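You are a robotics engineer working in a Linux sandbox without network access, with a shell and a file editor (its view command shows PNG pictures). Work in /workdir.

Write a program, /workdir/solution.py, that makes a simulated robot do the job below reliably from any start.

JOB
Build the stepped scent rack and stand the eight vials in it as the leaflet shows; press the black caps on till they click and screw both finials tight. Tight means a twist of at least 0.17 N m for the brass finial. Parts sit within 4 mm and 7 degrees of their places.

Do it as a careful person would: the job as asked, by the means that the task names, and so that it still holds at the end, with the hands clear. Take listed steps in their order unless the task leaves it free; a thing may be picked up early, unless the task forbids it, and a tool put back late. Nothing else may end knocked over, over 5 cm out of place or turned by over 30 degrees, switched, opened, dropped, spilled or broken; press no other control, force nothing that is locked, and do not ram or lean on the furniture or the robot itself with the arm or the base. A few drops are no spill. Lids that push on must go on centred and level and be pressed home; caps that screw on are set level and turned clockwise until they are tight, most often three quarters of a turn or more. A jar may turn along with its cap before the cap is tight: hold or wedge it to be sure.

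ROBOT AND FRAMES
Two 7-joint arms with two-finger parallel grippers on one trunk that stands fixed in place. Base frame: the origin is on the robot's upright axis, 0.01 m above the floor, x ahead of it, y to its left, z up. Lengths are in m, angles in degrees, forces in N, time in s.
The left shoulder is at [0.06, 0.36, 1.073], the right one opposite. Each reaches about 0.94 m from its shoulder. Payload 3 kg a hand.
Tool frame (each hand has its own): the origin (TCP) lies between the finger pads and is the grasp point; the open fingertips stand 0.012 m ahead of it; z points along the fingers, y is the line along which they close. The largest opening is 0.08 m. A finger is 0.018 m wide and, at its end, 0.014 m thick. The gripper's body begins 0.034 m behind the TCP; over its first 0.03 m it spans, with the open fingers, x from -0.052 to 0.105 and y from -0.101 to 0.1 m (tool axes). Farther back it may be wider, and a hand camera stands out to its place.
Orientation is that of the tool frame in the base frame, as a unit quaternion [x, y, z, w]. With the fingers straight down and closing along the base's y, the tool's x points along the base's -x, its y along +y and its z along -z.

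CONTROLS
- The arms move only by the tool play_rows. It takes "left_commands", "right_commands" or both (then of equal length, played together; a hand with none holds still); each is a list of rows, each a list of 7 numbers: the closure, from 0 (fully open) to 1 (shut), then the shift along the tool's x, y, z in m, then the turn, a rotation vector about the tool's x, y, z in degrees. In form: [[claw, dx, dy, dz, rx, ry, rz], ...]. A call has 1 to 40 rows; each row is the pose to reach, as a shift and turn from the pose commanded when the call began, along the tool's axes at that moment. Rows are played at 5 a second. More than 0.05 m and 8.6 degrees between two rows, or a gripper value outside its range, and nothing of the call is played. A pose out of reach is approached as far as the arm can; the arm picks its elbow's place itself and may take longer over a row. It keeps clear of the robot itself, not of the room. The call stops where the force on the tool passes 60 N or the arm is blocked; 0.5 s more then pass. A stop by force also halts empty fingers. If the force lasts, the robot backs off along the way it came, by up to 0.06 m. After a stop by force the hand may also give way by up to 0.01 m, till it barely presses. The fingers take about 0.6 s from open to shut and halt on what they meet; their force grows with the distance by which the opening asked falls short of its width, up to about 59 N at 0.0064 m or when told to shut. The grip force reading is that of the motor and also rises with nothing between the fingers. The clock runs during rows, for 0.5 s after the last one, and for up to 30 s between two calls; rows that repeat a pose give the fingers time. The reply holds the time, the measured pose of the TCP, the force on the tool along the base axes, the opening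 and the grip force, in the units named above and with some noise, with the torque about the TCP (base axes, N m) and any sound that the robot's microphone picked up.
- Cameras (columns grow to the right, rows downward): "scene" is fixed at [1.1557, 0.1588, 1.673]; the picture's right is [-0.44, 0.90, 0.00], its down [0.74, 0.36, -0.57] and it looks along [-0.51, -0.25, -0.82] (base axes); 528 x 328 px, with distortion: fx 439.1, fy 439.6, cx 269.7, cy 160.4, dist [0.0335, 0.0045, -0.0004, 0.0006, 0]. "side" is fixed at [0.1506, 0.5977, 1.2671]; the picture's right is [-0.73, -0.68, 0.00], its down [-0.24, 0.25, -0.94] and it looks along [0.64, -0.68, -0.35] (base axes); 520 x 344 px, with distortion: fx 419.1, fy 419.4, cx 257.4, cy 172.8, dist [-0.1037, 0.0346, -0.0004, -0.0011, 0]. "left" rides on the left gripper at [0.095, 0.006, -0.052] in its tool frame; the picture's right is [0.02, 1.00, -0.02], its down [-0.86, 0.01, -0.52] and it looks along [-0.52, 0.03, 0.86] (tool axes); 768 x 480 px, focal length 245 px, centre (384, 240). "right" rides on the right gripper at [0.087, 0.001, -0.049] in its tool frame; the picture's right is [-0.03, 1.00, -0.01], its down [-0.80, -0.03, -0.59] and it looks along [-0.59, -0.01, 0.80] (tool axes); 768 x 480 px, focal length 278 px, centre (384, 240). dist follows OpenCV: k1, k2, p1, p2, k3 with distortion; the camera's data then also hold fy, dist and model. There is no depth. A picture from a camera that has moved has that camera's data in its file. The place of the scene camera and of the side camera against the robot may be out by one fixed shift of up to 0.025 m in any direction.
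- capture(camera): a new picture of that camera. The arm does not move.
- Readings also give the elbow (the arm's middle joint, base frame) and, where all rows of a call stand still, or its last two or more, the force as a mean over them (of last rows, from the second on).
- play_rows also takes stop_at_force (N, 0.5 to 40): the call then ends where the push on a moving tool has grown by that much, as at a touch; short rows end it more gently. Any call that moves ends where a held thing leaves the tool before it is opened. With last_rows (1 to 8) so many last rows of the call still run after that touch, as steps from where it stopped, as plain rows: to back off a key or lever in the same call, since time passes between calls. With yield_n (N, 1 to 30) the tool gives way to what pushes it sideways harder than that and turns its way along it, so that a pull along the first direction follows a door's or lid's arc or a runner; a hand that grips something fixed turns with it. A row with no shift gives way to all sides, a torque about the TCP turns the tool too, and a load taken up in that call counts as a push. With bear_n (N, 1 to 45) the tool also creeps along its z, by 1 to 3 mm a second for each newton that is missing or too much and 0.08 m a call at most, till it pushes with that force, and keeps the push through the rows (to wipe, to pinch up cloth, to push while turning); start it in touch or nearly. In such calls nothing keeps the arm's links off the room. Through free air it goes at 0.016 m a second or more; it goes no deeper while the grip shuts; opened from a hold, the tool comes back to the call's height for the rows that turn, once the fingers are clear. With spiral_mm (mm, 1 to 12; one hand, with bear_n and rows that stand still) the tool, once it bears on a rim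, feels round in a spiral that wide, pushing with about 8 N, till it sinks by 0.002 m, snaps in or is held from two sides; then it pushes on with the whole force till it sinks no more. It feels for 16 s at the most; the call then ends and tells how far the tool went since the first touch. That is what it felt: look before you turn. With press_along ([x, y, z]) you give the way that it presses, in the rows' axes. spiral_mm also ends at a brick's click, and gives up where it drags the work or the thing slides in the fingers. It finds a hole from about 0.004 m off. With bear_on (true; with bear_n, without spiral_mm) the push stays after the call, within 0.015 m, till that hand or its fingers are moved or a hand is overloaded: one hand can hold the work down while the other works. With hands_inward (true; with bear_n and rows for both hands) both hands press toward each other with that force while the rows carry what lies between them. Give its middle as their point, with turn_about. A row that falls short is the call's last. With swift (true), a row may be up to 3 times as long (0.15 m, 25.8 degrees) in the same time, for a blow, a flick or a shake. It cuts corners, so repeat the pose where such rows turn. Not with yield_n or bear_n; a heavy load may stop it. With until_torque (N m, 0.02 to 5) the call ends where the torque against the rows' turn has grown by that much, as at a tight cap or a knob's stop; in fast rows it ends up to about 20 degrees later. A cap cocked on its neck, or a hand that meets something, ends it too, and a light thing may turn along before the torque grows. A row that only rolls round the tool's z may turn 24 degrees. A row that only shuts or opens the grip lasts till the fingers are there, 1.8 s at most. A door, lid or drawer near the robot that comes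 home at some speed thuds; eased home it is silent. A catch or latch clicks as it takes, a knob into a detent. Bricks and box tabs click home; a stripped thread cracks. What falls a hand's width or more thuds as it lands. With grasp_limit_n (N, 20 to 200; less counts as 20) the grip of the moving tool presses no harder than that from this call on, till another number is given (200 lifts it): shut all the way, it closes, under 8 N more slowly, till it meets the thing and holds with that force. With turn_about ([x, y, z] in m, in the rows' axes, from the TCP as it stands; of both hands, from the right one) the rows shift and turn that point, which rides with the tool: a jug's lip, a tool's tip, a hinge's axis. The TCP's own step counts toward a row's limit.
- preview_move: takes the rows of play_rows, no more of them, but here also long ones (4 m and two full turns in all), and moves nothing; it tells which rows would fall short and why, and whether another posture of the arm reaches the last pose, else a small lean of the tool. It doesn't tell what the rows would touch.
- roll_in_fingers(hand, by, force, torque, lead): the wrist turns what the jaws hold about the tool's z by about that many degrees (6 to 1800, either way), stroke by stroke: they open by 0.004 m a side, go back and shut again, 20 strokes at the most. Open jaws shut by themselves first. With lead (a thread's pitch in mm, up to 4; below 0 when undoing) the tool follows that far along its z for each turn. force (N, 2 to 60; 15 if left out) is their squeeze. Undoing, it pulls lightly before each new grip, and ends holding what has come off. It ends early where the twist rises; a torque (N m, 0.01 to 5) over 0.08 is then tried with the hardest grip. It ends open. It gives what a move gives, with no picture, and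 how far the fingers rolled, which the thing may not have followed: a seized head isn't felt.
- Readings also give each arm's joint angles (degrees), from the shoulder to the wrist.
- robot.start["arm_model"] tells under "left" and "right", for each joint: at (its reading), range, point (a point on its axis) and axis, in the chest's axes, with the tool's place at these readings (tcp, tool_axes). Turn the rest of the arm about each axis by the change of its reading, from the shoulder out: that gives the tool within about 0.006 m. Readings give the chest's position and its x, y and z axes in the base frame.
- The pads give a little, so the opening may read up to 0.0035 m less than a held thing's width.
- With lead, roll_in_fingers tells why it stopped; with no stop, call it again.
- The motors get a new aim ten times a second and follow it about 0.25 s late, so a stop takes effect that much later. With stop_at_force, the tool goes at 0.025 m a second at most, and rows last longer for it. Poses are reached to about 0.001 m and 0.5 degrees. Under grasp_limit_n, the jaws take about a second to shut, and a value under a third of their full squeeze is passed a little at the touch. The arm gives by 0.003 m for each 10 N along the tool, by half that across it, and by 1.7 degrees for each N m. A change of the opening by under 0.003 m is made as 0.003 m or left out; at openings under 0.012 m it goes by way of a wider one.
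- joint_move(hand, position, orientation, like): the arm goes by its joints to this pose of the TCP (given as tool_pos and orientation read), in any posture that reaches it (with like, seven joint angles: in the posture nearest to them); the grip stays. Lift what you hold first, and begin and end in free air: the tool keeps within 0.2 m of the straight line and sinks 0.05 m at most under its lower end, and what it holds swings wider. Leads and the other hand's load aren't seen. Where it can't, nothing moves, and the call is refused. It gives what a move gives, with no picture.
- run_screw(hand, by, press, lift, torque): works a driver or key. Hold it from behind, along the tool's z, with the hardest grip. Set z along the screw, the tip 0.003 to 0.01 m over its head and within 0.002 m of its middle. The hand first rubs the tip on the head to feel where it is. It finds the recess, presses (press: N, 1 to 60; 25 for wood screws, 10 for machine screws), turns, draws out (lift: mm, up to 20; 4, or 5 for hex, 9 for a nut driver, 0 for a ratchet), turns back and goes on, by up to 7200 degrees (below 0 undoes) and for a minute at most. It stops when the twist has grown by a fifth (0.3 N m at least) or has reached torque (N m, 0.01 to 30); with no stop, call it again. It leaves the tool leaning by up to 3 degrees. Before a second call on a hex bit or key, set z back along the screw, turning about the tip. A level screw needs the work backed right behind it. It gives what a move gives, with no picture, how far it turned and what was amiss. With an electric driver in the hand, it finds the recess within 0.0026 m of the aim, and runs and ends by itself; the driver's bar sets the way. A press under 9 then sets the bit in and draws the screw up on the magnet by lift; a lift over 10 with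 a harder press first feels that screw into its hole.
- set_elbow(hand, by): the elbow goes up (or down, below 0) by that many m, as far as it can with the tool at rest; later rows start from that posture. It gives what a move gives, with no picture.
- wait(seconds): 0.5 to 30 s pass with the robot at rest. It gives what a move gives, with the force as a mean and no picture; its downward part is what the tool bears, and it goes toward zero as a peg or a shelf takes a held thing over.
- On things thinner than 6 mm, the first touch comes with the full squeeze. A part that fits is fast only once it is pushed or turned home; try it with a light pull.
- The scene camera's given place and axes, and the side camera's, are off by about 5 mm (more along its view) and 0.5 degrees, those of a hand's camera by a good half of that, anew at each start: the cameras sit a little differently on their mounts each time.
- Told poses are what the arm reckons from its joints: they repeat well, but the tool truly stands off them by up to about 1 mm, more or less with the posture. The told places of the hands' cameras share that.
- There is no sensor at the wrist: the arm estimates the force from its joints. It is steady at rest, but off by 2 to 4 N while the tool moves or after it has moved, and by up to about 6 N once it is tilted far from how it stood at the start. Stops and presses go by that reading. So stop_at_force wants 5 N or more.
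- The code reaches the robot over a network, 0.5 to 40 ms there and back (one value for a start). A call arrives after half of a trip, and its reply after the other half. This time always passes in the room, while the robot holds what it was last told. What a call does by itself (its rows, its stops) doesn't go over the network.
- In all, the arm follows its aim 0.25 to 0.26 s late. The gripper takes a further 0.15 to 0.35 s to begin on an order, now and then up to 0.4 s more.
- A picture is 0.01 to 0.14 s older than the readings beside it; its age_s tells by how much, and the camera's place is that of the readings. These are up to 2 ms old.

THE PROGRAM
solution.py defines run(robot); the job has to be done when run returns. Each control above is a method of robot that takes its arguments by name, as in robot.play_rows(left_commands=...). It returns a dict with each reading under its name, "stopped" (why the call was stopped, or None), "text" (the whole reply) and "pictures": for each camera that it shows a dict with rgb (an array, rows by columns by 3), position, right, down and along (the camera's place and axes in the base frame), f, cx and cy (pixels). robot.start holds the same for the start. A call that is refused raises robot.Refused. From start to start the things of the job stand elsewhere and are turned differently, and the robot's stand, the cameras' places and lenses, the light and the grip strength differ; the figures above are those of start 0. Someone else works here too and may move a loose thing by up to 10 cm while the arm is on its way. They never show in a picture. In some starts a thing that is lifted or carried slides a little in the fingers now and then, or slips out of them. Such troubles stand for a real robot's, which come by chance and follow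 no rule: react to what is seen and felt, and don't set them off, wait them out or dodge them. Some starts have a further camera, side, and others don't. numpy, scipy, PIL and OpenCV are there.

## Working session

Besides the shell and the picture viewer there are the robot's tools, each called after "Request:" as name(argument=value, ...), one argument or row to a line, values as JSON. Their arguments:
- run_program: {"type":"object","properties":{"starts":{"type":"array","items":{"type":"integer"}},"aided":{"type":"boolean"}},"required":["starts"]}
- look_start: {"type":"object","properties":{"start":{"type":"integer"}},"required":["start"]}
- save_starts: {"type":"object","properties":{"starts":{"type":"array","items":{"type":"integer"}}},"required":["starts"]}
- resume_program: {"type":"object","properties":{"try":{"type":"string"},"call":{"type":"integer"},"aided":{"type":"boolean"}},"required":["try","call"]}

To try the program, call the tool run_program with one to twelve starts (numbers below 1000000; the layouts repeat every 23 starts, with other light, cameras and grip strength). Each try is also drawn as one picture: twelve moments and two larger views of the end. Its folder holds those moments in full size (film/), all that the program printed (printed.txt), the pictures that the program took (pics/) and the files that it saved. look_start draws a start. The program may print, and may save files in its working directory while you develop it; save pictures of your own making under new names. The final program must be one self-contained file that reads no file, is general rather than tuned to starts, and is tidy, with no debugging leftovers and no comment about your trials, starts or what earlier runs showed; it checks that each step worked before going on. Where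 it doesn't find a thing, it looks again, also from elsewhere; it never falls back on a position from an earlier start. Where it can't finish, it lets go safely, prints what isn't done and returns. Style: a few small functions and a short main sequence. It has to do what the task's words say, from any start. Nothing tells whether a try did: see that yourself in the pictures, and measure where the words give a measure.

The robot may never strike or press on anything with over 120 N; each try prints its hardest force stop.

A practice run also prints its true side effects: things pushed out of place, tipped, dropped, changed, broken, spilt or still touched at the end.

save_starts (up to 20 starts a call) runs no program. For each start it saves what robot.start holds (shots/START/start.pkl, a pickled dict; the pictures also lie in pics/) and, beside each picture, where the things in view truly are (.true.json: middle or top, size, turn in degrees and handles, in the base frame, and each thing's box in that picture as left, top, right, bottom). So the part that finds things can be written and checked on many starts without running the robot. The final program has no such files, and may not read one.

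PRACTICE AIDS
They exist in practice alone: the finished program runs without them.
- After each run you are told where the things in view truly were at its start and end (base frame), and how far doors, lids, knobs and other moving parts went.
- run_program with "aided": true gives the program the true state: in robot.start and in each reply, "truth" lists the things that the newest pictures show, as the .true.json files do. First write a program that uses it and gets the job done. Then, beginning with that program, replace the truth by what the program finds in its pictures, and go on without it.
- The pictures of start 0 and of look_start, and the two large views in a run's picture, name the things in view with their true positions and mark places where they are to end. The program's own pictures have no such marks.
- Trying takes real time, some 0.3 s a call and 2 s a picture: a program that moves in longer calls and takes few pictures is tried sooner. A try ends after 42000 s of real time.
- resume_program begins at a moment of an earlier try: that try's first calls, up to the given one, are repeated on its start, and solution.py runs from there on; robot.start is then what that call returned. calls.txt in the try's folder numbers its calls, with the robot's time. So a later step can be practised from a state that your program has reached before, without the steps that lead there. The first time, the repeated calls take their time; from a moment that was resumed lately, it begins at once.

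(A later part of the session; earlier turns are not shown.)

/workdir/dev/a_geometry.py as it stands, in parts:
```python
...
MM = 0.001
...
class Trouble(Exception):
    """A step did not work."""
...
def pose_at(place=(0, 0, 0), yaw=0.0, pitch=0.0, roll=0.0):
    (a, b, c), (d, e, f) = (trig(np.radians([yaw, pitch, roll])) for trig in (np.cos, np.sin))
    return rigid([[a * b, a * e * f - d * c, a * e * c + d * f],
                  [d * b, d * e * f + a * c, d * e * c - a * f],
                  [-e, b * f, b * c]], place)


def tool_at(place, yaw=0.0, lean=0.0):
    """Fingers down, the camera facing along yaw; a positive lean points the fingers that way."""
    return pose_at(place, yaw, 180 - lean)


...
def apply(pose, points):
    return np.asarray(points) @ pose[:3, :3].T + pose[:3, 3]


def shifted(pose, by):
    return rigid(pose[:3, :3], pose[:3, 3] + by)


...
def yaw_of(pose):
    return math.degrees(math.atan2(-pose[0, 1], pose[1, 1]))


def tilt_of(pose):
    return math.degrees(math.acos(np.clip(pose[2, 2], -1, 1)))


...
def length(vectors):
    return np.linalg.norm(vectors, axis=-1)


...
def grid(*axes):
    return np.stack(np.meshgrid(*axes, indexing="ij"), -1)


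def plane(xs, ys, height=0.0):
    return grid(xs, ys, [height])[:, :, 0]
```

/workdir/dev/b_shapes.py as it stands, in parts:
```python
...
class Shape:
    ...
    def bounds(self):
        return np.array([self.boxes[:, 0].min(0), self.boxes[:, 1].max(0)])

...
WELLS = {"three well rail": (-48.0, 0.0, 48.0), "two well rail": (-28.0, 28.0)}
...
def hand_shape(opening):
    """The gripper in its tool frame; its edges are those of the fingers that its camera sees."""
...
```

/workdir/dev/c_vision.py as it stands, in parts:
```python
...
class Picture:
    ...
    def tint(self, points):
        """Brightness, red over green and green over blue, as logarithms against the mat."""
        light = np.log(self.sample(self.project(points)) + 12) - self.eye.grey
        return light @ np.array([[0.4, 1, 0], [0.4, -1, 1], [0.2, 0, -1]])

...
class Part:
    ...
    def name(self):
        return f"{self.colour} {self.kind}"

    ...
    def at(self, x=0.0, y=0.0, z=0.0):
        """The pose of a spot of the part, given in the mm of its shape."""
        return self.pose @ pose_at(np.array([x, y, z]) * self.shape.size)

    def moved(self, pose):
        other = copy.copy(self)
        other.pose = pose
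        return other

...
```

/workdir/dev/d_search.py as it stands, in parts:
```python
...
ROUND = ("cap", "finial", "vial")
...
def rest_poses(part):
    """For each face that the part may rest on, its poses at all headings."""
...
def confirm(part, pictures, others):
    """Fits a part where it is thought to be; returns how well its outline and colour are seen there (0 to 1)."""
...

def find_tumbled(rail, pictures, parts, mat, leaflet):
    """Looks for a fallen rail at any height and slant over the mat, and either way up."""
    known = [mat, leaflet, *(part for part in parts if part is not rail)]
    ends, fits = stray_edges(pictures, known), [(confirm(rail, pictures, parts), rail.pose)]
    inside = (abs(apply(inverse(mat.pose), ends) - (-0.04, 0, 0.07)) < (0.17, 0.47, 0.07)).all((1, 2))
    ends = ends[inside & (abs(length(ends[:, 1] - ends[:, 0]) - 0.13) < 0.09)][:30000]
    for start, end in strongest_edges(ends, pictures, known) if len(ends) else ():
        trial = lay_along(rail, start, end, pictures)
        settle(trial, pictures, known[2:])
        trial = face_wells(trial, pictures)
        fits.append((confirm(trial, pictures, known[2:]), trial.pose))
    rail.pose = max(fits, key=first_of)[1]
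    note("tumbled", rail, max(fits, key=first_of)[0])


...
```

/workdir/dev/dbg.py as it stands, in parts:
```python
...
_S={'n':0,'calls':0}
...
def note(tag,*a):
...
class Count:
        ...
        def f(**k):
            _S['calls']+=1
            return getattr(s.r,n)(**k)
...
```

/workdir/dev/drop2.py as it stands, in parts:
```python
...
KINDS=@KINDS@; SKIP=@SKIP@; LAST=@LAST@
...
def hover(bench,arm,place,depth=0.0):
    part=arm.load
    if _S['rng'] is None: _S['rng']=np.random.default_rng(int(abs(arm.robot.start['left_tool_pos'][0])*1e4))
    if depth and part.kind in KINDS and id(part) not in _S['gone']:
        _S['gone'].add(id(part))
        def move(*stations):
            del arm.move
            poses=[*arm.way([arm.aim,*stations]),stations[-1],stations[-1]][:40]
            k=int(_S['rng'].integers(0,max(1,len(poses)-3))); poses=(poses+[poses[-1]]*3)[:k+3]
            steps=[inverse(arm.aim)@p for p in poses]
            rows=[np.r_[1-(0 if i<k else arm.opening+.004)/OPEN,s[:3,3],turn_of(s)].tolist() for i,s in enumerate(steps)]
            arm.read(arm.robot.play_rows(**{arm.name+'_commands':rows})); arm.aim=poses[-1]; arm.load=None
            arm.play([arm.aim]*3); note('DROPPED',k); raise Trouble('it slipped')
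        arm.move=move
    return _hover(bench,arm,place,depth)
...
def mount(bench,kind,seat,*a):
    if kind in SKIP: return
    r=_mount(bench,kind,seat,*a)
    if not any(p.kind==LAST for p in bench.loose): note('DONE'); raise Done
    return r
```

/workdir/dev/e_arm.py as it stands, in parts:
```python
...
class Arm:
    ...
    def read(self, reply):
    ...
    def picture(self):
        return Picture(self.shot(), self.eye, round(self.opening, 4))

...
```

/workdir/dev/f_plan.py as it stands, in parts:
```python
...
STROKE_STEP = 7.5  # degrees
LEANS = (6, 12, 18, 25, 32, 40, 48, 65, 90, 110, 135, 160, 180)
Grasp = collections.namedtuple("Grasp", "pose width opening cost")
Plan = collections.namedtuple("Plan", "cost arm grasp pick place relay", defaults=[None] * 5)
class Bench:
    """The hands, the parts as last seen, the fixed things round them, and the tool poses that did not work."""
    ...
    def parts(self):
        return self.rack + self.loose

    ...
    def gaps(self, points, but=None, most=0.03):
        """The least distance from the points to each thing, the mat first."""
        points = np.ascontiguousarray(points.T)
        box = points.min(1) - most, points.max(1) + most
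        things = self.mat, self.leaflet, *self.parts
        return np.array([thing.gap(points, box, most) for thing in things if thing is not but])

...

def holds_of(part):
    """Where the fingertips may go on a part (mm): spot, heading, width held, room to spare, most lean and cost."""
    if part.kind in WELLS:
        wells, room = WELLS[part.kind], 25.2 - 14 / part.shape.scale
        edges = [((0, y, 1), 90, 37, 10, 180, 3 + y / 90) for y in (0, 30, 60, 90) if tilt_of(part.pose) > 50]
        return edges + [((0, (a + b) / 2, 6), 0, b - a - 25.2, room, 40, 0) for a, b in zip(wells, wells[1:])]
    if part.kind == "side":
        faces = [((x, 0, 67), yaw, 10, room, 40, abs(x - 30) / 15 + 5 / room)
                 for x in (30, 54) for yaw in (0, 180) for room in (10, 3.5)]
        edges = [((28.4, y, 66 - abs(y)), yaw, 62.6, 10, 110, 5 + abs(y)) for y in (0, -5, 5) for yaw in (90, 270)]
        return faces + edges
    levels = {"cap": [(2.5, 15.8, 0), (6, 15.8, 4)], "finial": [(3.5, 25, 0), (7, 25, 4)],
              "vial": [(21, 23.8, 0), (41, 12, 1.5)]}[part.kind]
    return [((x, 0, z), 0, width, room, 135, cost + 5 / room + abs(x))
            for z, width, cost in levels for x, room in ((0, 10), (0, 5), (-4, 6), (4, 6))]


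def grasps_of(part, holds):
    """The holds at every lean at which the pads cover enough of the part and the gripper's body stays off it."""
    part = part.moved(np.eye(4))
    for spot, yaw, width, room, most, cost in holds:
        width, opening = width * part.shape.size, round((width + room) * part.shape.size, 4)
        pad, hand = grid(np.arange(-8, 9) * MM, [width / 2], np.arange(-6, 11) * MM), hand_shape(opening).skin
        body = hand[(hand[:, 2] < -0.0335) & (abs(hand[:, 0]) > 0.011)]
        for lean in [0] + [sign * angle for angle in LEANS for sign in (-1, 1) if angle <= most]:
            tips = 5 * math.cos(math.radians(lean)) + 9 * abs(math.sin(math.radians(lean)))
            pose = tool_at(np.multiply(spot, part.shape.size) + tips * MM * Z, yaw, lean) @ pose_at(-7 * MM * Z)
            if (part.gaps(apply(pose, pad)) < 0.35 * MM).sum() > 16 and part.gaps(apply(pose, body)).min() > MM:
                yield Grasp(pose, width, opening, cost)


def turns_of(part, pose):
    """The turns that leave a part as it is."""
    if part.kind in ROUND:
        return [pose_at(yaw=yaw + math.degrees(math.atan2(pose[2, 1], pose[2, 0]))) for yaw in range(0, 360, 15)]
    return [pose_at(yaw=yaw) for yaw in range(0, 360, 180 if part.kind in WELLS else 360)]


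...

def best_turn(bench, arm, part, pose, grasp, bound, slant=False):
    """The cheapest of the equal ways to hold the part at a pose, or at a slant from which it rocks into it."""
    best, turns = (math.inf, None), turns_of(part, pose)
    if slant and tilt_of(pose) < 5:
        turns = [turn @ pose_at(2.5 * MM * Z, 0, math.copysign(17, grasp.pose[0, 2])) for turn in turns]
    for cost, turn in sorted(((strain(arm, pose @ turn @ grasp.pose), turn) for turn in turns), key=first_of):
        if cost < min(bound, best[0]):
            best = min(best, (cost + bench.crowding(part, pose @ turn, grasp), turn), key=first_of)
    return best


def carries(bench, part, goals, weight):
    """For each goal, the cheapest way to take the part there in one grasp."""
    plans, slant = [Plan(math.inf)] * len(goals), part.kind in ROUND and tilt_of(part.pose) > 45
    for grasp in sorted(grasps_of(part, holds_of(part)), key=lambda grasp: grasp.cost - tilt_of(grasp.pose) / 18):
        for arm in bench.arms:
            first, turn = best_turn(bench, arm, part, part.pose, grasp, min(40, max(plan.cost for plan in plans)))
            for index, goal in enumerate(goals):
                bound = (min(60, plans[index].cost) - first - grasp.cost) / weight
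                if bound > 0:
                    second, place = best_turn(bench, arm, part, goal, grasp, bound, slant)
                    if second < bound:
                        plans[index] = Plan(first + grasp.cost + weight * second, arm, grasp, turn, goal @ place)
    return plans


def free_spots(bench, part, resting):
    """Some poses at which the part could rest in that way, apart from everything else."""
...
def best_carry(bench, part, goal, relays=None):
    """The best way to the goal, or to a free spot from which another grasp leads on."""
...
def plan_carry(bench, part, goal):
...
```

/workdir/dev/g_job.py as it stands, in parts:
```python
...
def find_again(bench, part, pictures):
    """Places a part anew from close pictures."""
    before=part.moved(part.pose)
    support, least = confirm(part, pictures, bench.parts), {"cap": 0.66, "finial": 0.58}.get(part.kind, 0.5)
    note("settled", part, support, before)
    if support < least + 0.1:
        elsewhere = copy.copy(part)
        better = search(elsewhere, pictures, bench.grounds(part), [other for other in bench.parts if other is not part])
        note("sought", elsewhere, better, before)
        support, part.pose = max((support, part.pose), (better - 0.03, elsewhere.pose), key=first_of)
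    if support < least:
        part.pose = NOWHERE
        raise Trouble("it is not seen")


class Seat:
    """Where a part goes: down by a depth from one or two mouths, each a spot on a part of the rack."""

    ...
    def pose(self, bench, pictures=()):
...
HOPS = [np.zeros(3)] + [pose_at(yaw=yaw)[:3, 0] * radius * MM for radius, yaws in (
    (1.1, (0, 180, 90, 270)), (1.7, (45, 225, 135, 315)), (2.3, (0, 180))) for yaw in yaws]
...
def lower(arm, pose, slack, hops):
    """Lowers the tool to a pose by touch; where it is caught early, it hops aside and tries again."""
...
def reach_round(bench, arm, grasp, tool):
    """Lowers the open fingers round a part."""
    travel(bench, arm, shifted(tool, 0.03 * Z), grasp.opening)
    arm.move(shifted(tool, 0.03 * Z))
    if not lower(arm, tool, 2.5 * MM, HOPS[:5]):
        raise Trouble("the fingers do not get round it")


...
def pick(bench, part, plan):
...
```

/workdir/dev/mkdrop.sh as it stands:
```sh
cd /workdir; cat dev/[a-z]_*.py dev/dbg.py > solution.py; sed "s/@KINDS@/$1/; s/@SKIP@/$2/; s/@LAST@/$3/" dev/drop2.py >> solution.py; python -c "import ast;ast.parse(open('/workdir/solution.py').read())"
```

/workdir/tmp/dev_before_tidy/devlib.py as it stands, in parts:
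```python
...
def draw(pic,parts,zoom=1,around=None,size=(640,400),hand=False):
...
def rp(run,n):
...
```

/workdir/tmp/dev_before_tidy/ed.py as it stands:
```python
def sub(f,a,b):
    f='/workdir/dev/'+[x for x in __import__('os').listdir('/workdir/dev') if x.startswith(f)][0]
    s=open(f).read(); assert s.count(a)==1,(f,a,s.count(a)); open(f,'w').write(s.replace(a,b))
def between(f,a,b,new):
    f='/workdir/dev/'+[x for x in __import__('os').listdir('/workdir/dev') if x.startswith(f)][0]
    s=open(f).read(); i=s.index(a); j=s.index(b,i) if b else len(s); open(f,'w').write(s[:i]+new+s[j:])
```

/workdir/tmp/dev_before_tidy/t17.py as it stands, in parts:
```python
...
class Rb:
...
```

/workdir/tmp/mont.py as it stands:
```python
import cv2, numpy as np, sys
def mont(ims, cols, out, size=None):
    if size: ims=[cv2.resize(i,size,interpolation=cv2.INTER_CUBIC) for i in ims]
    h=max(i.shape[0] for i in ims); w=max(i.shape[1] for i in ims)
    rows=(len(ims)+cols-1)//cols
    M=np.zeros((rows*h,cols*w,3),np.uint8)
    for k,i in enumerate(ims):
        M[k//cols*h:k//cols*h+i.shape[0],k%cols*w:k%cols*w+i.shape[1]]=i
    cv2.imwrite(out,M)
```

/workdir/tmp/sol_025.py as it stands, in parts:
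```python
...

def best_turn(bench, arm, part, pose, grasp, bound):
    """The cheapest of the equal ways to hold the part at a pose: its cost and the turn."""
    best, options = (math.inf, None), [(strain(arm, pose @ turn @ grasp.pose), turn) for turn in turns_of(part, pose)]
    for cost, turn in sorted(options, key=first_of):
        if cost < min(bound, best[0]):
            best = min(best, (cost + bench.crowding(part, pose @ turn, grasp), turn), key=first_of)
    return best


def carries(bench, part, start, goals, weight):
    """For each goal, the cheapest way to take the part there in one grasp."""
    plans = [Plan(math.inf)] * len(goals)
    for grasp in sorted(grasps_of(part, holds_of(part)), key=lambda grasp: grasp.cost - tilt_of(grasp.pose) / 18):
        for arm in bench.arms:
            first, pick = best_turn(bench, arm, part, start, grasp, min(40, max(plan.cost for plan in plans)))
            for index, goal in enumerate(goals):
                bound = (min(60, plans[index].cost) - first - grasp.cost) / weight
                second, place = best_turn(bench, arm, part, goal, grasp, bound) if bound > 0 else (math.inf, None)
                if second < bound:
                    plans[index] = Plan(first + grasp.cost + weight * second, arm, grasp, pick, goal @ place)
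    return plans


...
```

View /workdir/tmp/a.png

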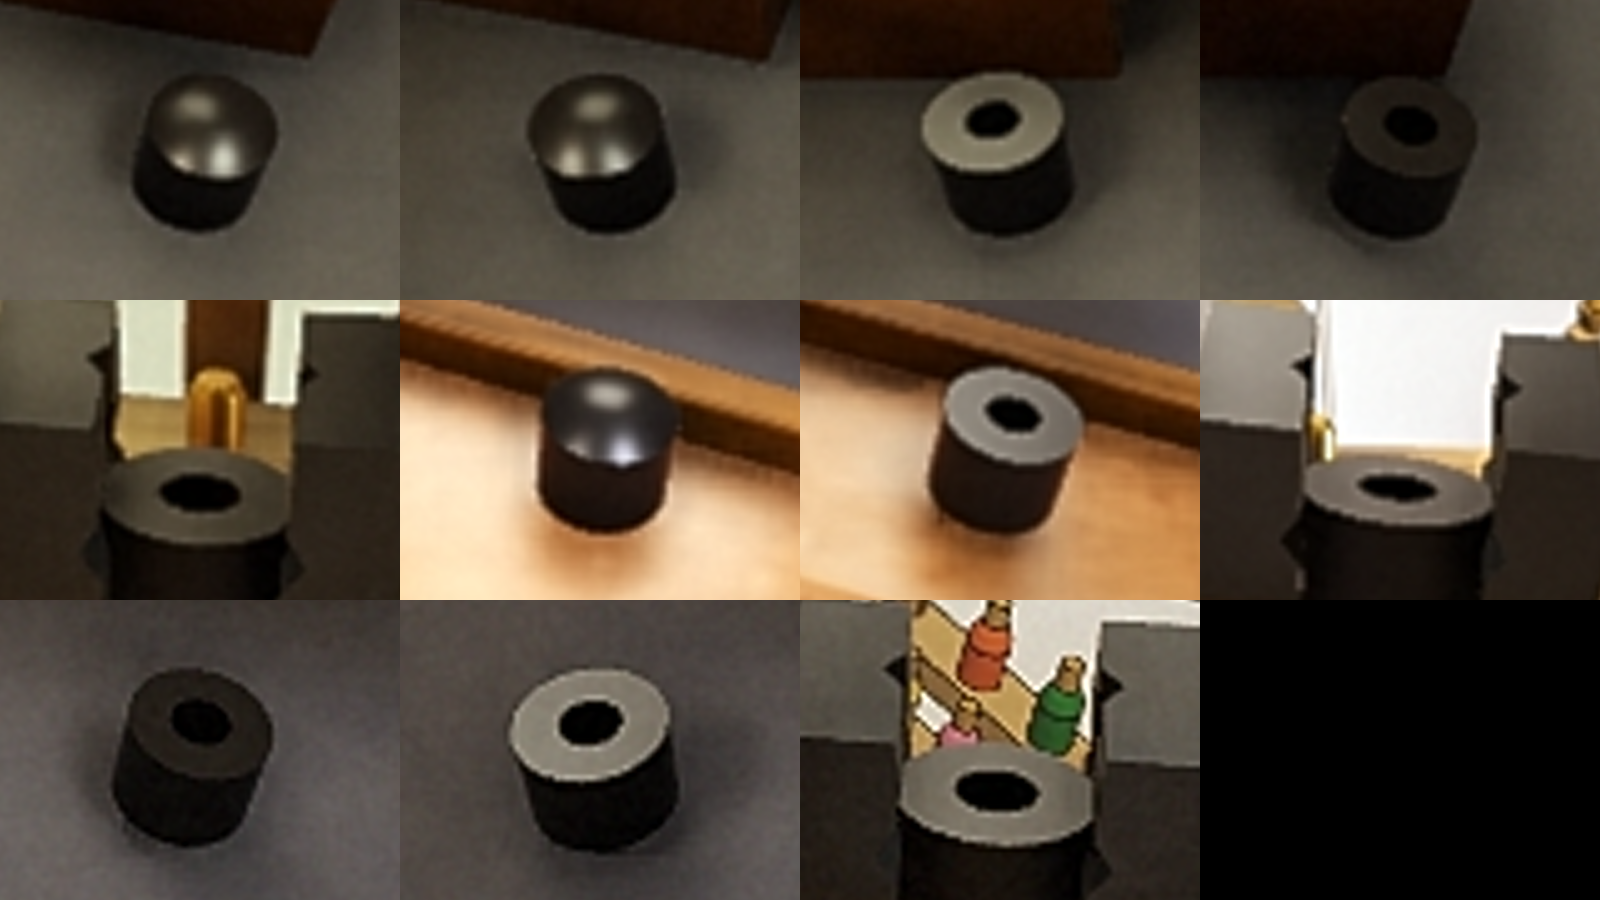

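```bash
cd /workdir; sed -n '/^494\/118 == black cap/,/^564/p' runs/042_start7/printed.txt | cut -c1-200 | head -30; cat > dev/t50.py <<'E'
exec(open('/workdir/dev/devlib.py').read())
ims=[]
for run,ns,c in (('042_start7',(119,120,121,124),None),('042_start10',(134,135,137,138),(719.5,-171.6,831)),('042_start3',(91,92,93,94),(830,-226,844))):
    for n in ns:
        p=rp(run,n); caps=[q for q in p.parts[p.d['rack']:] if q.kind=='cap']
        if c is None:
            q=min(caps,key=lambda q:length((q.middle-p.tool[:3,3])[:2])); c=q.middle/MM; print(c,tilt_of(q.pose))
        ims.append(draw(p,[],3,np.array(c)*MM,(400,300)))
cv2.imwrite('tmp/a.png',np.vstack([np.hstack(ims[i:i+4]) for i in range(0,12,4)]))
E
python dev/t50.py
```

```text
494/118 == black cap
494/118 plan right RELAY 31[w15/20 149/38>2/31]
501/120 settled black cap 0.69 d[-0.7 -0.   0.5] r[ 0.2 -1.   0. ]
501/120 sought black cap 0.71 d[-0.8 -0.1  0.3] r[ -1.5   0.1 115.3]
506/120 lower 0 [0.1 0.4 5.5] touch
508/120 lower 1 [1.1 0.5 6.3] touch
510/120 lower 2 [-1.1 -0.3  4.1] touch
512/120 lower 3 [0.3 1.9 5.5] touch
514/120 lower 4 [-0.2 -1.   5. ] touch
514/120 TROUBLE black cap: the fingers do not get round it
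black cap: the fingers do not get round it
530/125 calibrated 0.75 0.75 0.75
543/130 calibrated 0.75 0.76 0.75
543/130 rack walnut base 0.68 [ 769.9 -124.3  832.5] yaw 2.4 tilt 0
543/130 plan right RELAY 32[w15/20 149/37>32/31]
551/132 settled black cap 0.72 d[-0.7 -0.5  0.8] r[-1.   0.5 -0. ]
551/132 sought black cap 0.63 d[-1.1 -0.3 -2.9] r[ 103.9  -29.8 -114.1]
556/132 lower 0 [-0.4  0.3  4.3] touch
558/132 lower 1 [ 0.8 -0.1  5.2] touch
560/132 lower 2 [-1.4  0.6  3. ] touch
562/132 lower 3 [-0.6  0.9  4. ] touch
564/132 lower 4 [-0.2 -0.9  4.5] touch
[607.7212 -65.8904 822.7524] 85.72726061673717
```

View /workdir/tmp/a.png

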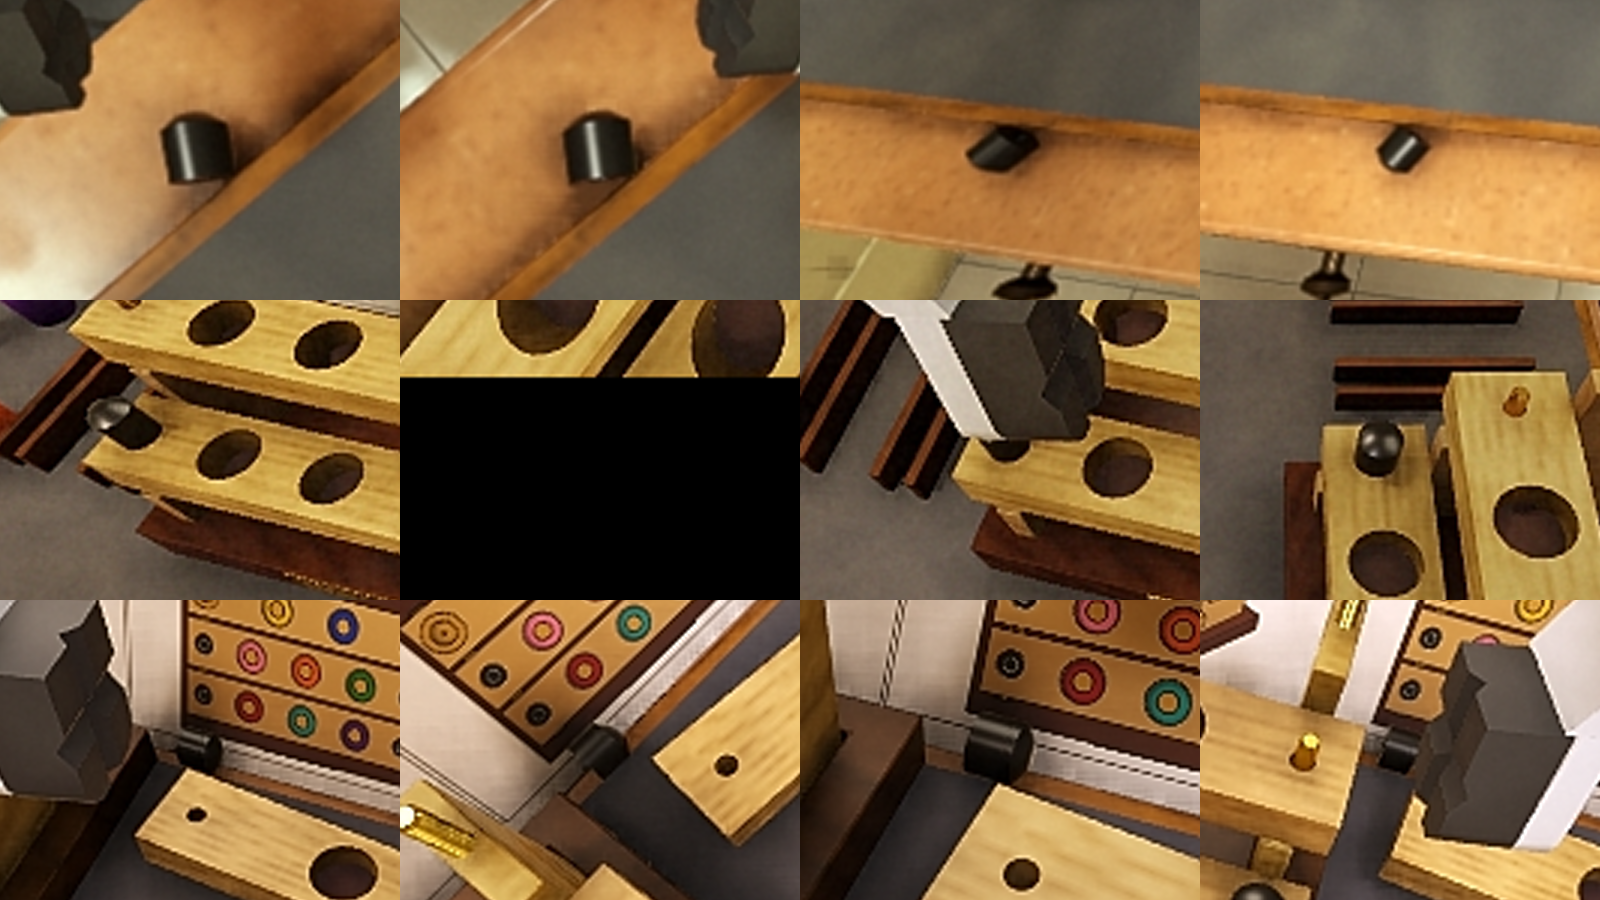

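```bash
cd /workdir; cat dev/ed.py; cat > dev/t51.py <<'E'
exec(open('/workdir/dev/devlib.py').read())
def contrast(cap,pictures):
    upright, overturned = sorted((cap.pose, cap.at(z=12) @ pose_at(pitch=180)), key=tilt_of)
    spots = apply(overturned, plane((-4.5,0,4.5),(-4.5,0,4.5)) * cap.shape.size)
    light = np.mean([p.tint(spots)[...,0].ravel() for p in pictures], 0)
    return np.percentile(light,25)-light[4], np.median(light)-light[4], light[4]
for run in sorted(glob.glob('/workdir/runs/04[012]_*')+glob.glob('/workdir/runs/03[0-3]_*')):
    run=run.split('/')[-1]; out=[]
    if not os.path.exists(f'/workdir/runs/{run}/p001.pkl'): continue
    for l in open(f'/workdir/runs/{run}/printed.txt'):
        w=l.split()
        if 'settled black cap' in l and float(w[4])>.6:
            n=int(w[0].split('/')[1]); P=[rp(run,n-1),rp(run,n)]; c=(P[0].tool+P[1].tool)[:3,3]/2
            q=min([q for q in P[1].parts[P[1].d['rack']:] if q.kind=='cap'],key=lambda q:length((q.middle-c)[:2]))
            s=confirm(q,P,P[1].parts)
            if abs(q.pose[2,2])>.5: out.append('%d:%.2f,%.2f,%.1f'%(n,*contrast(q,P)))
    print(run,*out)
E
python dev/t51.py | cut -c1-330
```

```text
def sub(f,a,b):
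    f='/workdir/dev/'+[x for x in __import__('os').listdir('/workdir/dev') if x.startswith(f)][0]
    s=open(f).read(); assert s.count(a)==1,(f,a,s.count(a)); open(f,'w').write(s.replace(a,b))
def between(f,a,b,new):
    f='/workdir/dev/'+[x for x in __import__('os').listdir('/workdir/dev') if x.startswith(f)][0]
    s=open(f).read(); i=s.index(a); j=s.index(b,i) if b else len(s); open(f,'w').write(s[:i]+new+s[j:])
030_start53 48:-0.44,-0.35,-0.3 53:-0.48,-0.39,-0.2 56:-0.27,-0.16,-0.4 59:-0.42,-0.33,-0.6 62:-0.28,0.00,-0.2
030_start62 42:-0.43,-0.31,-0.5 45:-0.43,-0.08,-0.4 48:-0.10,-0.00,-0.6 51:-0.35,0.00,-0.7
030_start63 36:-0.37,-0.16,-0.3 48:-0.22,-0.10,-0.4 51:-0.47,-0.30,-0.4 54:-0.05,0.25,-0.8 57:-0.18,-0.07,-0.6
030_start64 36:-0.40,-0.19,-0.4 39:-0.52,-0.41,-0.3 42:-0.60,-0.56,-0.2 45:0.00,0.19,-0.8
031_start63 36:-0.34,-0.16,-0.3 39:-0.46,-0.41,-0.4 42:-0.04,0.28,-0.7 45:-0.21,-0.13,-0.5
031_start74 42:-0.41,-0.17,-0.3 45:-0.11,0.21,-0.7 48:-0.37,-0.19,-0.2 51:-0.41,-0.33,-0.3
031_start79 36:-0.44,0.00,-0.6 39:-0.71,-0.55,-0.1 47:-0.44,0.07,-0.6 49:-0.37,0.00,-0.5 52:-0.34,-0.32,-0.4
031_start85 42:-0.54,-0.38,-0.3 45:-0.54,-0.30,-0.2 48:-0.09,0.00,-0.5 51:-0.60,-0.17,-0.3
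032_start12
032_start19
032_start2
032_start6
033_start1
033_start15
033_start2
033_start20
041_start1
041_start10
041_start12
041_start2
041_start3
041_start4
041_start6
041_start7
042_start10 72:-0.62,-0.30,-0.3 84:-0.44,-0.27,-0.5 87:-0.14,0.00,-0.6 105:-0.31,0.07,-0.7 107:-0.33,0.22,-0.9 110:-0.18,-0.12,-0.8 122:-0.35,-0.26,-0.5 131:-0.24,0.14,-0.8 133:-0.23,0.11,-0.7
042_start12
042_start19 59:-0.34,-0.29,-0.5 77:-0.39,0.00,-0.7 79:-0.50,-0.28,-0.3 82:0.00,0.25,-0.9 100:-0.27,0.01,-0.8 102:-0.54,-0.25,-0.4 105:-0.43,-0.20,-0.6 117:0.42,0.55,-1.7 120:1.83,1.84,-2.1 136:1.93,2.01,-2.0 148:1.72,1.74,-2.1 164:1.75,1.77,-2.1
042_start2 60:-0.13,0.00,-0.5 72:-0.45,-0.11,-0.4 75:-0.42,-0.34,-0.5 87:-0.34,-0.20,-0.6 111:2.23,2.24,-2.2 127:2.07,2.12,-2.2
042_start3 60:-0.33,-0.19,-0.6 72:-0.48,-0.08,-0.7 75:-0.16,0.04,-0.6 87:0.00,0.17,-0.8 90:-0.31,0.00,-0.5
042_start4 62:-0.39,-0.22,-0.4 74:1.54,1.63,-2.1 90:1.74,1.84,-2.1 106:1.18,1.30,-2.1 122:1.73,1.86,-2.1
042_start6 91:-0.36,-0.18,-0.4
042_start7 78:-0.34,-0.22,-0.6 90:-0.43,-0.25,-0.4 93:-0.37,-0.08,-0.6 105:-0.30,0.01,-0.6 117:-0.30,0.01,-0.7
```

```bash
cd /workdir; python - <<'E'
exec(open('dev/ed.py').read())
sub('d_','''def find_tumbled(''','''def face_hole(cap, pictures):
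    """The pose of a cap that stands on either end: on its head if its hole, which looks dark, is seen on top."""
    upright, overturned = sorted((cap.pose, cap.at(z=12) @ pose_at(pitch=180)), key=tilt_of)
    top = apply(overturned, plane((-4.5, 0, 4.5), (-4.5, 0, 4.5)) * cap.shape.size)
    light = np.mean([picture.tint(top)[..., 0] for picture in pictures], 0)
    return overturned if light[1, 1] < np.percentile(light, 25) - 0.3 else upright


def find_tumbled(''')
sub('g_','''        raise Trouble("it is not seen")

''','''        raise Trouble("it is not seen")
    if part.kind == "cap" and abs(part.pose[2, 2]) > 0.5:
        part.pose = face_hole(part, pictures)

''')
between('f_','def holds_of','def turns_of','''def holds_of(part):
    """Where the fingertips may go on a part (mm): spot, angles, width held, room to spare, most lean and cost."""
    if part.kind in WELLS:
        wells, room = WELLS[part.kind], 25.2 - 14 / part.shape.scale
        edges = [((0, y, 1), [90], 37, 10, 180, 3 + y / 90) for y in (0, 30, 60, 90) if tilt_of(part.pose) > 50]
        return edges + [((0, (a + b) / 2, 6), [0], b - a - 25.2, room, 40, 0) for a, b in zip(wells, wells[1:])]
    if part.kind == "side":
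        faces = [((x, 0, 67), [yaw], 10, room, 40, abs(x - 30) / 15 + 5 / room)
                 for x in (30, 54) for yaw in (0, 180) for room in (10, 3.5)]
        edges = [((28.4, y, 66 - abs(y)), [yaw], 62.6, 10, 110, 5 + abs(y)) for y in (0, -5, 5) for yaw in (90, 270)]
        return faces + edges
    levels = {"cap": [(2.5, 15.8, 0), (6, 15.8, 4)], "finial": [(3.5, 25, 0), (7, 25, 4)],
              "vial": [(21, 23.8, 0), (41, 12, 1.5)]}[part.kind]
    height, lies = part.shape.bounds[1, 2] / part.shape.size, abs(part.pose[2, 2]) < 0.3
    ends = [((-4, y, height / 2), [yaw, 0, yaw], height, 10, 25, 4 + abs(y) / 4) for y in (-4, 0, 4) for yaw in (90, 270)]
    return [((x, 0, z), [0], width, room, 135, cost + 5 / room + abs(x))
            for z, width, cost in levels for x, room in ((0, 10), (0, 5), (-4, 6), (4, 6))] + ends * int(lies)


def grasps_of(part, holds):
    """The holds at every lean at which the pads cover enough of the part and the gripper's body stays off it."""
    part = part.moved(np.eye(4))
    for spot, angles, width, room, most, cost in holds:
        width, opening = width * part.shape.size, round((width + room) * part.shape.size, 4)
        pad, hand = grid(np.arange(-8, 9) * MM, [width / 2], np.arange(-6, 11) * MM), hand_shape(opening).skin
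        body = hand[(hand[:, 2] < -0.0335) & (abs(hand[:, 0]) > 0.011)]
        for lean in [0] + [sign * angle for angle in LEANS for sign in (-1, 1) if angle <= most]:
            tips = 5 * math.cos(math.radians(lean)) + 9 * abs(math.sin(math.radians(lean)))
            pose = part.at(*spot) @ pose_at(0, *angles) @ tool_at(tips * MM * Z, 0, lean) @ pose_at(-7 * MM * Z)
            if (part.gaps(apply(pose, pad)) < 0.35 * MM).sum() > 16 and part.gaps(apply(pose, body)).min() > MM:
                yield Grasp(pose, width, opening, cost)


''')
sub('g_','''    if not lower(arm, tool, 2.5 * MM, HOPS[:5]):
        raise''','''    lower(arm, tool, 2.5 * MM, HOPS[:5])
    if arm.pose[2, 3] - tool[2, 3] > 5.5 * MM:
        raise''')
E
cat > dev/t52.py <<'E'
exec(open('/workdir/dev/blib.py').read())
def bench_at(run,n):
    p=rp(run,n); rb=Rb(1); B=Bench([Arm(rb,'right'),Arm(rb,'left')],p.parts[0].moved(p.d['mat']),p.parts[p.d['rack']:]); B.base=p.parts[0]; B.rack=p.rack
    return B
def chain(B,q,goal):
    out=[]
    for _ in range(6):
        t=time.time()
        try: pl=plan_carry(B,q,goal)
        except Trouble as e: out.append('NONE'); break
        u=q.pose@pl.pick@pl.grasp.pose; v=pl.place@pl.grasp.pose
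        out.append('%s %.0f[%sw%.0f/%.0f %.0f/%.0f>%.0f/%.0f]t%.0f(%.0fs)'%(pl.arm.name[0],pl.cost,'E' if abs(pl.grasp.pose[2,1])>.5 else '',pl.grasp.width*1000,pl.grasp.opening*1000,yaw_of(u),180-tilt_of(u),yaw_of(v),180-tilt_of(v),tilt_of(pl.place),time.time()-t))
        if not pl.relay: break
        q.pose=pl.place if tilt_of(pl.place)>30 else pose_at(pl.place[:3,3]-Z*2.5*MM*(tilt_of(pl.place)>5))
    return ' '.join(out)
if __name__=='__main__':
  for run,n in (('042_start4',74),('042_start2',111),('042_start19',120),('042_start19',117),('042_start19',148),('042_start7',120)):
    B=bench_at(run,n); P=[rp(run,n-1),rp(run,n)]; c=(P[0].tool+P[1].tool)[:3,3]/2
    q=min([q for q in B.loose if q.kind=='cap'],key=lambda q:length((q.middle-c)[:2]))
    find_again(B,q,P); goal=B.rack[1].at(0,0,55.7+14)
    print(run,n,round(tilt_of(q.pose)),chain(B,q,goal))
  for kind in ('cap','vial','finial'):
   for run in ('042_start4','042_start19'):
    B=bench_at(run,74); q=[q for q in B.loose if q.kind==kind][0]; r=q.shape.bounds[1,0]/q.shape.size
    for x,y,z in ((-71.7-r,0,r),(-155-r,-100,r-8.4)):
        q.pose=B.mat.at(x,y,z)@pose_at(roll=90); B.loose=[o for o in B.loose if o is q or length(o.middle-q.middle)>.05]
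        print(kind,run,x,chain(B,q,B.rack[1].at(0,0,55.7+14) if kind!='vial' else B.rack[3].at(0,0,4)))
E
python dev/t52.py
```

```text
042_start4 74 180 NONE
042_start2 111 180 NONE
042_start19 120 180 NONE
042_start19 117 142 NONE
042_start19 148 180 NONE
042_start7 120 86 r 24[w15/20 150/38>2/31]t17(13s) r 1[w15/25 15/0>18/0]t0(0s)
cap 042_start4 -79.60000000000001 r 47[Ew14/24 6/5>-84/5]t90(32s) r 21[w15/25 6/25>51/48]t17(3s) r 1[w15/25 -0/0>21/0]t0(0s)
cap 042_start4 -162.9 r 47[Ew14/24 6/3>-84/3]t90(39s) r 21[w15/25 6/25>51/48]t17(3s) r 1[w15/25 -0/0>21/0]t0(0s)
cap 042_start19 -79.60000000000001 r 65[Ew14/23 -6/3>-96/42]t90(23s) r 23[w15/24 -6/25>114/48]t17(7s) r 1[w15/24 -0/0>9/0]t0(0s)
cap 042_start19 -162.9 r 57[Ew14/23 -6/10>-96/5]t90(35s) r 23[w15/24 -6/25>114/48]t17(7s) r 1[w15/24 -0/0>9/0]t0(0s)
vial 042_start4 -83.60000000000001 r 46[Ew50/59 -174/12>96/3]t90(31s) r 17[w23/32 6/25>51/48]t17(2s) r 1[w23/32 -0/0>6/0]t0(0s)
vial 042_start4 -166.9 r 38[w12/16 -84/29>6/48]t17(37s) r 1[w23/32 -0/0>6/0]t0(0s)
vial 042_start19 -83.60000000000001 r 56[Ew48/58 174/12>84/3]t90(37s) r 19[w11/20 -6/25>24/48]t17(5s) r 1[w22/32 -0/0>-6/0]t0(1s)
vial 042_start19 -166.9 r 43[w11/16 -96/29>-6/48]t17(33s) r 1[w22/32 -0/0>-6/0]t0(1s)
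finial 042_start4 -84.2 r 42[Ew25/35 6/3>-84/3]t90(41s) r 17[w24/34 6/25>51/48]t17(3s) r 1[w24/34 -0/0>21/0]t0(0s)
finial 042_start4 -167.5 r 40[w24/29 96/15>6/0]t90(40s) r 17[w24/34 6/25>51/48]t17(3s) r 1[w24/34 -0/0>21/0]t0(0s)
finial 042_start19 -84.2 r 56[Ew25/34 -6/3>-96/42]t90(20s) r 18[w23/33 -6/25>114/48]t17(5s) r 1[w23/33 -0/0>9/0]t0(0s)
finial 042_start19 -167.5 r 42[w23/28 84/15>-6/0]t90(34s) r 18[w23/33 -6/25>114/48]t17(4s) r 1[w23/33 -0/0>9/0]t0(0s)
```

```bash
cd /workdir; cat > dev/t53.py <<'E'
exec(open('/workdir/dev/t52.py').read().split("if __name__")[0])
for run,n in (('042_start4',74),('042_start19',120)):
    B=bench_at(run,n); P=[rp(run,n-1),rp(run,n)]; c=(P[0].tool+P[1].tool)[:3,3]/2
    q=min([q for q in B.loose if q.kind=='cap'],key=lambda q:length((q.middle-c)[:2]))
    find_again(B,q,P); goal=B.rack[1].at(0,0,55.7+14); here=q.pose
    G=[g for g in grasps_of(q,holds_of(q)) if tilt_of(g.pose)<60]
    print(run,len(G),B.mat.gaps(apply(q.pose,q.shape.skin)).min(),[(round(g.cost,1),round(best_turn(B,B.arms[0],q,q.pose,g,99)[0],1)) for g in G])
    for pose in list(rest_poses(q))[1][::2]:
        q.pose=here; spots=list(free_spots(B,q,shifted(pose,.05*X))); plans=carries(B,q,spots,1)
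        k=int(np.argmin([p.cost for p in plans])); q.pose=spots[k]
        print('  ',pose[:2,2].round(2),round(plans[k].cost,1),round(best_carry(B,q,goal,1).cost,1))
E
python dev/t53.py
```

```text
042_start4 16 0.0010564784558324547 [(0.5, np.float64(1850.0)), (0.5, np.float64(18.5)), (1.0, np.float64(1850.0)), (1.0, np.float64(17.0)), (4.8, np.float64(1850.0)), (4.8, np.float64(16.7)), (4.8, np.float64(1850.0)), (4.8, np.float64(17.3)), (4.5, np.float64(1761.7)), (4.5, np.float64(48.2)), (5.0, np.float64(1761.7)), (5.0, np.float64(46.8)), (8.8, np.float64(1760.2)), (8.8, np.float64(47.2)), (8.8, np.float64(1760.5)), (8.8, np.float64(48.0))]
   [1. 0.] inf inf
   [0.77 0.64] inf inf
   [0.17 0.98] inf 27.0
   [-0.5   0.87] inf 21.7
   [-0.94  0.34] inf 21.0
   [-0.94 -0.34] inf 21.0
   [-0.5  -0.87] inf 21.1
   [ 0.17 -0.98] inf 21.4
   [ 0.77 -0.64] inf 58.9
042_start19 16 -0.0016490623114889802 [(0.5, np.float64(1741.0)), (0.5, np.float64(33.5)), (1.0, np.float64(1741.0)), (1.0, np.float64(33.5)), (4.8, np.float64(1741.0)), (4.8, np.float64(32.3)), (4.8, np.float64(1741.0)), (4.8, np.float64(31.5)), (4.5, np.float64(1415.1)), (4.5, np.float64(204.6)), (5.0, np.float64(1415.1)), (5.0, np.float64(204.6)), (8.8, np.float64(1415.1)), (8.8, np.float64(201.5)), (8.8, np.float64(1415.1)), (8.8, np.float64(203.6))]
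   [1. 0.] inf inf
   [0.77 0.64] inf inf
   [0.17 0.98] inf inf
   [-0.5   0.87] inf inf
   [-0.94  0.34] inf inf
   [-0.94 -0.34] inf inf
   [-0.5  -0.87] inf inf
   [ 0.17 -0.98] inf inf
   [ 0.77 -0.64] inf inf
```

```bash
cd /workdir; python - <<'E'
exec(open('dev/ed.py').read())
sub('f_','110, 135, 160, 180)','110, 132, 155, 180)')
between('f_','''    levels = {"cap"''','def grasps_of','''    levels = {"cap": [(2.5, 15.8, 0), (6, 15.8, 4)] if tilt_of(part.pose) < 120 else [(-1, 15.8, 0)],
              "finial": [(3.5, 25, 0), (7, 25, 4)], "vial": [(21, 23.8, 0), (41, 12, 1.5)]}[part.kind]
    flanks = [((x, 0, z), [0], width, room, 155, cost + 5 / room + abs(x))
              for z, width, cost in levels for x, room in ((0, 10), (0, 5), (-4, 6), (4, 6))]
    height = part.shape.bounds[1, 2] / part.shape.size
    ends = [((-4, y, height / 2), [yaw, 0, yaw], height, 10, 25, 4 + abs(y) / 4)
            for y in (-4, 0, 4) for yaw in (90, 270) if abs(tilt_of(part.pose) - 90) < 20]
    return flanks + ends


''')
sub('f_','''def best_turn(bench, arm, part, pose, grasp, bound, slant=False):''','''def best_turn(bench, arm, part, pose, grasp, bound):''')
sub('f_','''    if slant and tilt_of(pose) < 5:
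        turns = [turn @ pose_at(2.5 * MM * Z, 0, math.copysign(17, grasp.pose[0, 2])) for turn in turns]
''','''    if part.kind in ROUND and tilt_of(part.pose) - tilt_of(pose) > 45:
        slant = pose_at(pitch=math.copysign(17, grasp.pose[0, 2]))
        turns = [shifted(turn @ slant, 2.5 * MM * pose[2, :3]) for turn in turns]
''')
sub('f_','''    plans, slant = [Plan(math.inf)] * len(goals), part.kind in ROUND and tilt_of(part.pose) > 45
''','''    plans = [Plan(math.inf)] * len(goals)
''')
sub('f_','goal, grasp, bound, slant)','goal, grasp, bound)')
E
sed -i 's/round(best_turn(B,B.arms\[0\],q,q.pose,g,99)\[0\],1)/round(float(best_turn(B,B.arms[0],q,q.pose,g,99)[0]),1)/' dev/t53.py; python dev/t53.py
```

```text
042_start4 8 0.0010564784558324547 [(0.5, 1990.7), (0.5, 19.1), (1.0, 1990.7), (1.0, 18.0), (4.8, 1995.9), (4.8, 1.9), (4.8, 52.1), (4.8, 8.8)]
   [1. 0.] 21.0 inf
   [0.77 0.64] 21.0 inf
   [0.17 0.98] 21.2 inf
   [-0.5   0.87] 21.7 21.7
   [-0.94  0.34] inf 21.0
   [-0.94 -0.34] inf 21.0
   [-0.5  -0.87] inf 21.1
   [ 0.17 -0.98] 21.9 21.4
   [ 0.77 -0.64] 21.2 58.9
042_start19 10 -0.0016490623114889802 [(0.5, 1541.7), (0.5, 11.7), (1.0, 1541.7), (1.0, 11.7), (4.8, 1541.7), (4.8, 10.5), (4.8, 1.9), (4.8, 1541.7), (4.8, 12.6), (4.8, 1.9)]
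   [1. 0.] 28.8 inf
   [0.77 0.64] 14.4 inf
   [0.17 0.98] 14.5 inf
   [-0.5   0.87] 51.2 inf
   [-0.94  0.34] inf inf
   [-0.94 -0.34] inf inf
   [-0.5  -0.87] inf inf
   [ 0.17 -0.98] inf inf
   [ 0.77 -0.64] 15.0 inf
```

```bash
cd /workdir; python - <<'E'
exec(open('dev/ed.py').read())
between('f_','''    for pose in itertools.chain(*rest_poses(part)):''','''            rests += [(shifted''','''    heading = math.radians(180 if tilt_of(part.pose) < 135 else 100)  # of its top when it lies: to the robot, or aside
    for pose in itertools.chain(*rest_poses(part)):
        if abs(pose[0, 2] - math.cos(heading)) < 0.001 and tilt_of(part.pose) > 45:
''')
E
sed -i 's/find_again(B,q,P); goal=B.rack\[1\].at(0,0,55.7+14)/find_again(B,q,P); goal=B.rack[2].at(0,0,55.7+14)/; s/for kind in (.cap.,.vial.,.finial.):/for kind in ():/' dev/t52.py; python dev/t52.py; cat dev/t45.py; timeout 500 python dev/t45.py 2>&1 | cut -c1-260 | tail -12
```

```text
042_start4 74 180 r 64[w15/20 165/48>106/25]t107(23s) r 45[w15/25 -74/3>6/20]t90(38s) r 21[w15/25 6/25>51/48]t17(3s) r 1[w15/25 -0/0>21/0]t0(0s)
042_start2 111 180 r 69[w16/20 135/48>96/25]t107(23s) r 43[w16/25 -84/3>-4/20]t90(44s) r 20[w16/25 -4/25>11/48]t17(3s) r 1[w16/25 -0/0>11/0]t0(0s)
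042_start19 120 180 r 67[w15/24 -156/48>94/25]t107(24s) r 56[w15/24 -86/3>-6/20]t90(35s) r 23[w15/24 -6/25>84/48]t17(6s) r 1[w15/24 -0/0>9/0]t0(0s)
042_start19 117 142 r 75[w15/20 85/23>74/25]t107(39s) r 55[w15/24 74/3>-6/20]t90(34s) r 23[w15/24 -6/25>84/48]t17(6s) r 1[w15/24 -0/0>9/0]t0(0s)
042_start19 148 180 r 66[w15/24 -150/48>94/25]t107(22s) r 56[w15/24 -86/3>-6/20]t90(34s) r 23[w15/24 -6/25>84/48]t17(6s) r 1[w15/24 -0/0>9/0]t0(0s)
042_start7 120 86 r 25[w15/20 150/38>2/31]t17(12s) r 1[w15/25 15/0>18/0]t0(0s)
exec(open('/workdir/dev/dlib.py').read())
for name,P,B,part,t in itertools.islice(all_cases(),2,None,4):
    part.pose=pickle.load(open('/workdir/tmp/bench/rail_%s.pkl'%name.replace('/','_'),'rb')); i=len(B.rack)-3
    G=B.base.at(STEPS[i][0],0,6+STEPS[i][1]); out=''; t0=time.time()
    for k in range(4):
        try: pl=plan_carry(B,part,G)
        except Trouble: out+=' FAIL'; break
        out+=' '+desc(pl,part)+'@%.0f,%.0f'%tuple((inverse(B.mat.pose)@pl.place)[:2,3]/MM); part.pose=pl.place
        if not pl.relay: break
    print(name,out,'%.0fs'%(time.time()-t0),flush=True)
2/73  R 1[w33 -41/14>-3/0]@-0,0 0s
3/94  R* 47[w46 67/48>91/42]@-124,0 R* 24[w46 91/50>91/40]@-124,-264 R 1[w41 1/6>1/6]@40,0 3s
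4/76  R 0[w32 6/0>6/0]@0,-0 0s
6/60  FAIL 2s
7/73  R 2[w32 5/26>2/0]@1,2 0s
12/85  R 6[w33 -32/40>2/6]@1,0 0s
122/2  L* 46[w45 -80/37>92/42]@-120,319 R* 23[w45 92/50>92/40]@-120,-319 R 0[w32 2/0>2/0]@-1,0 2s
```

```bash
cd /workdir; python - <<'E'
s=open('dev/drop2.py').read()
s=s.replace("        _S['gone'].add(id(part))\n","        _S['gone'].add(id(part)); _S['last']=part\n")
s=s.replace("    r=_mount(bench,kind,seat,*a)\n","""    try: r=_mount(bench,kind,seat,*a)
    except Trouble as e:
        if kind not in ROUND: raise
        r=None; note('GAVEUP',e); bench.failed=[]
        if _S['last'] in bench.loose: bench.loose.remove(_S['last'])
""")
s=s.replace("part.kind in KINDS and","part.kind in KINDS and (part.kind!='vial' or len(bench.loose)%3==2) and")
open('dev/drop2.py','w').write(s)
E
bash dev/mkdrop.sh "('cap','finial','vial')" "()" "'vial'"
```

```text
(no output)
```

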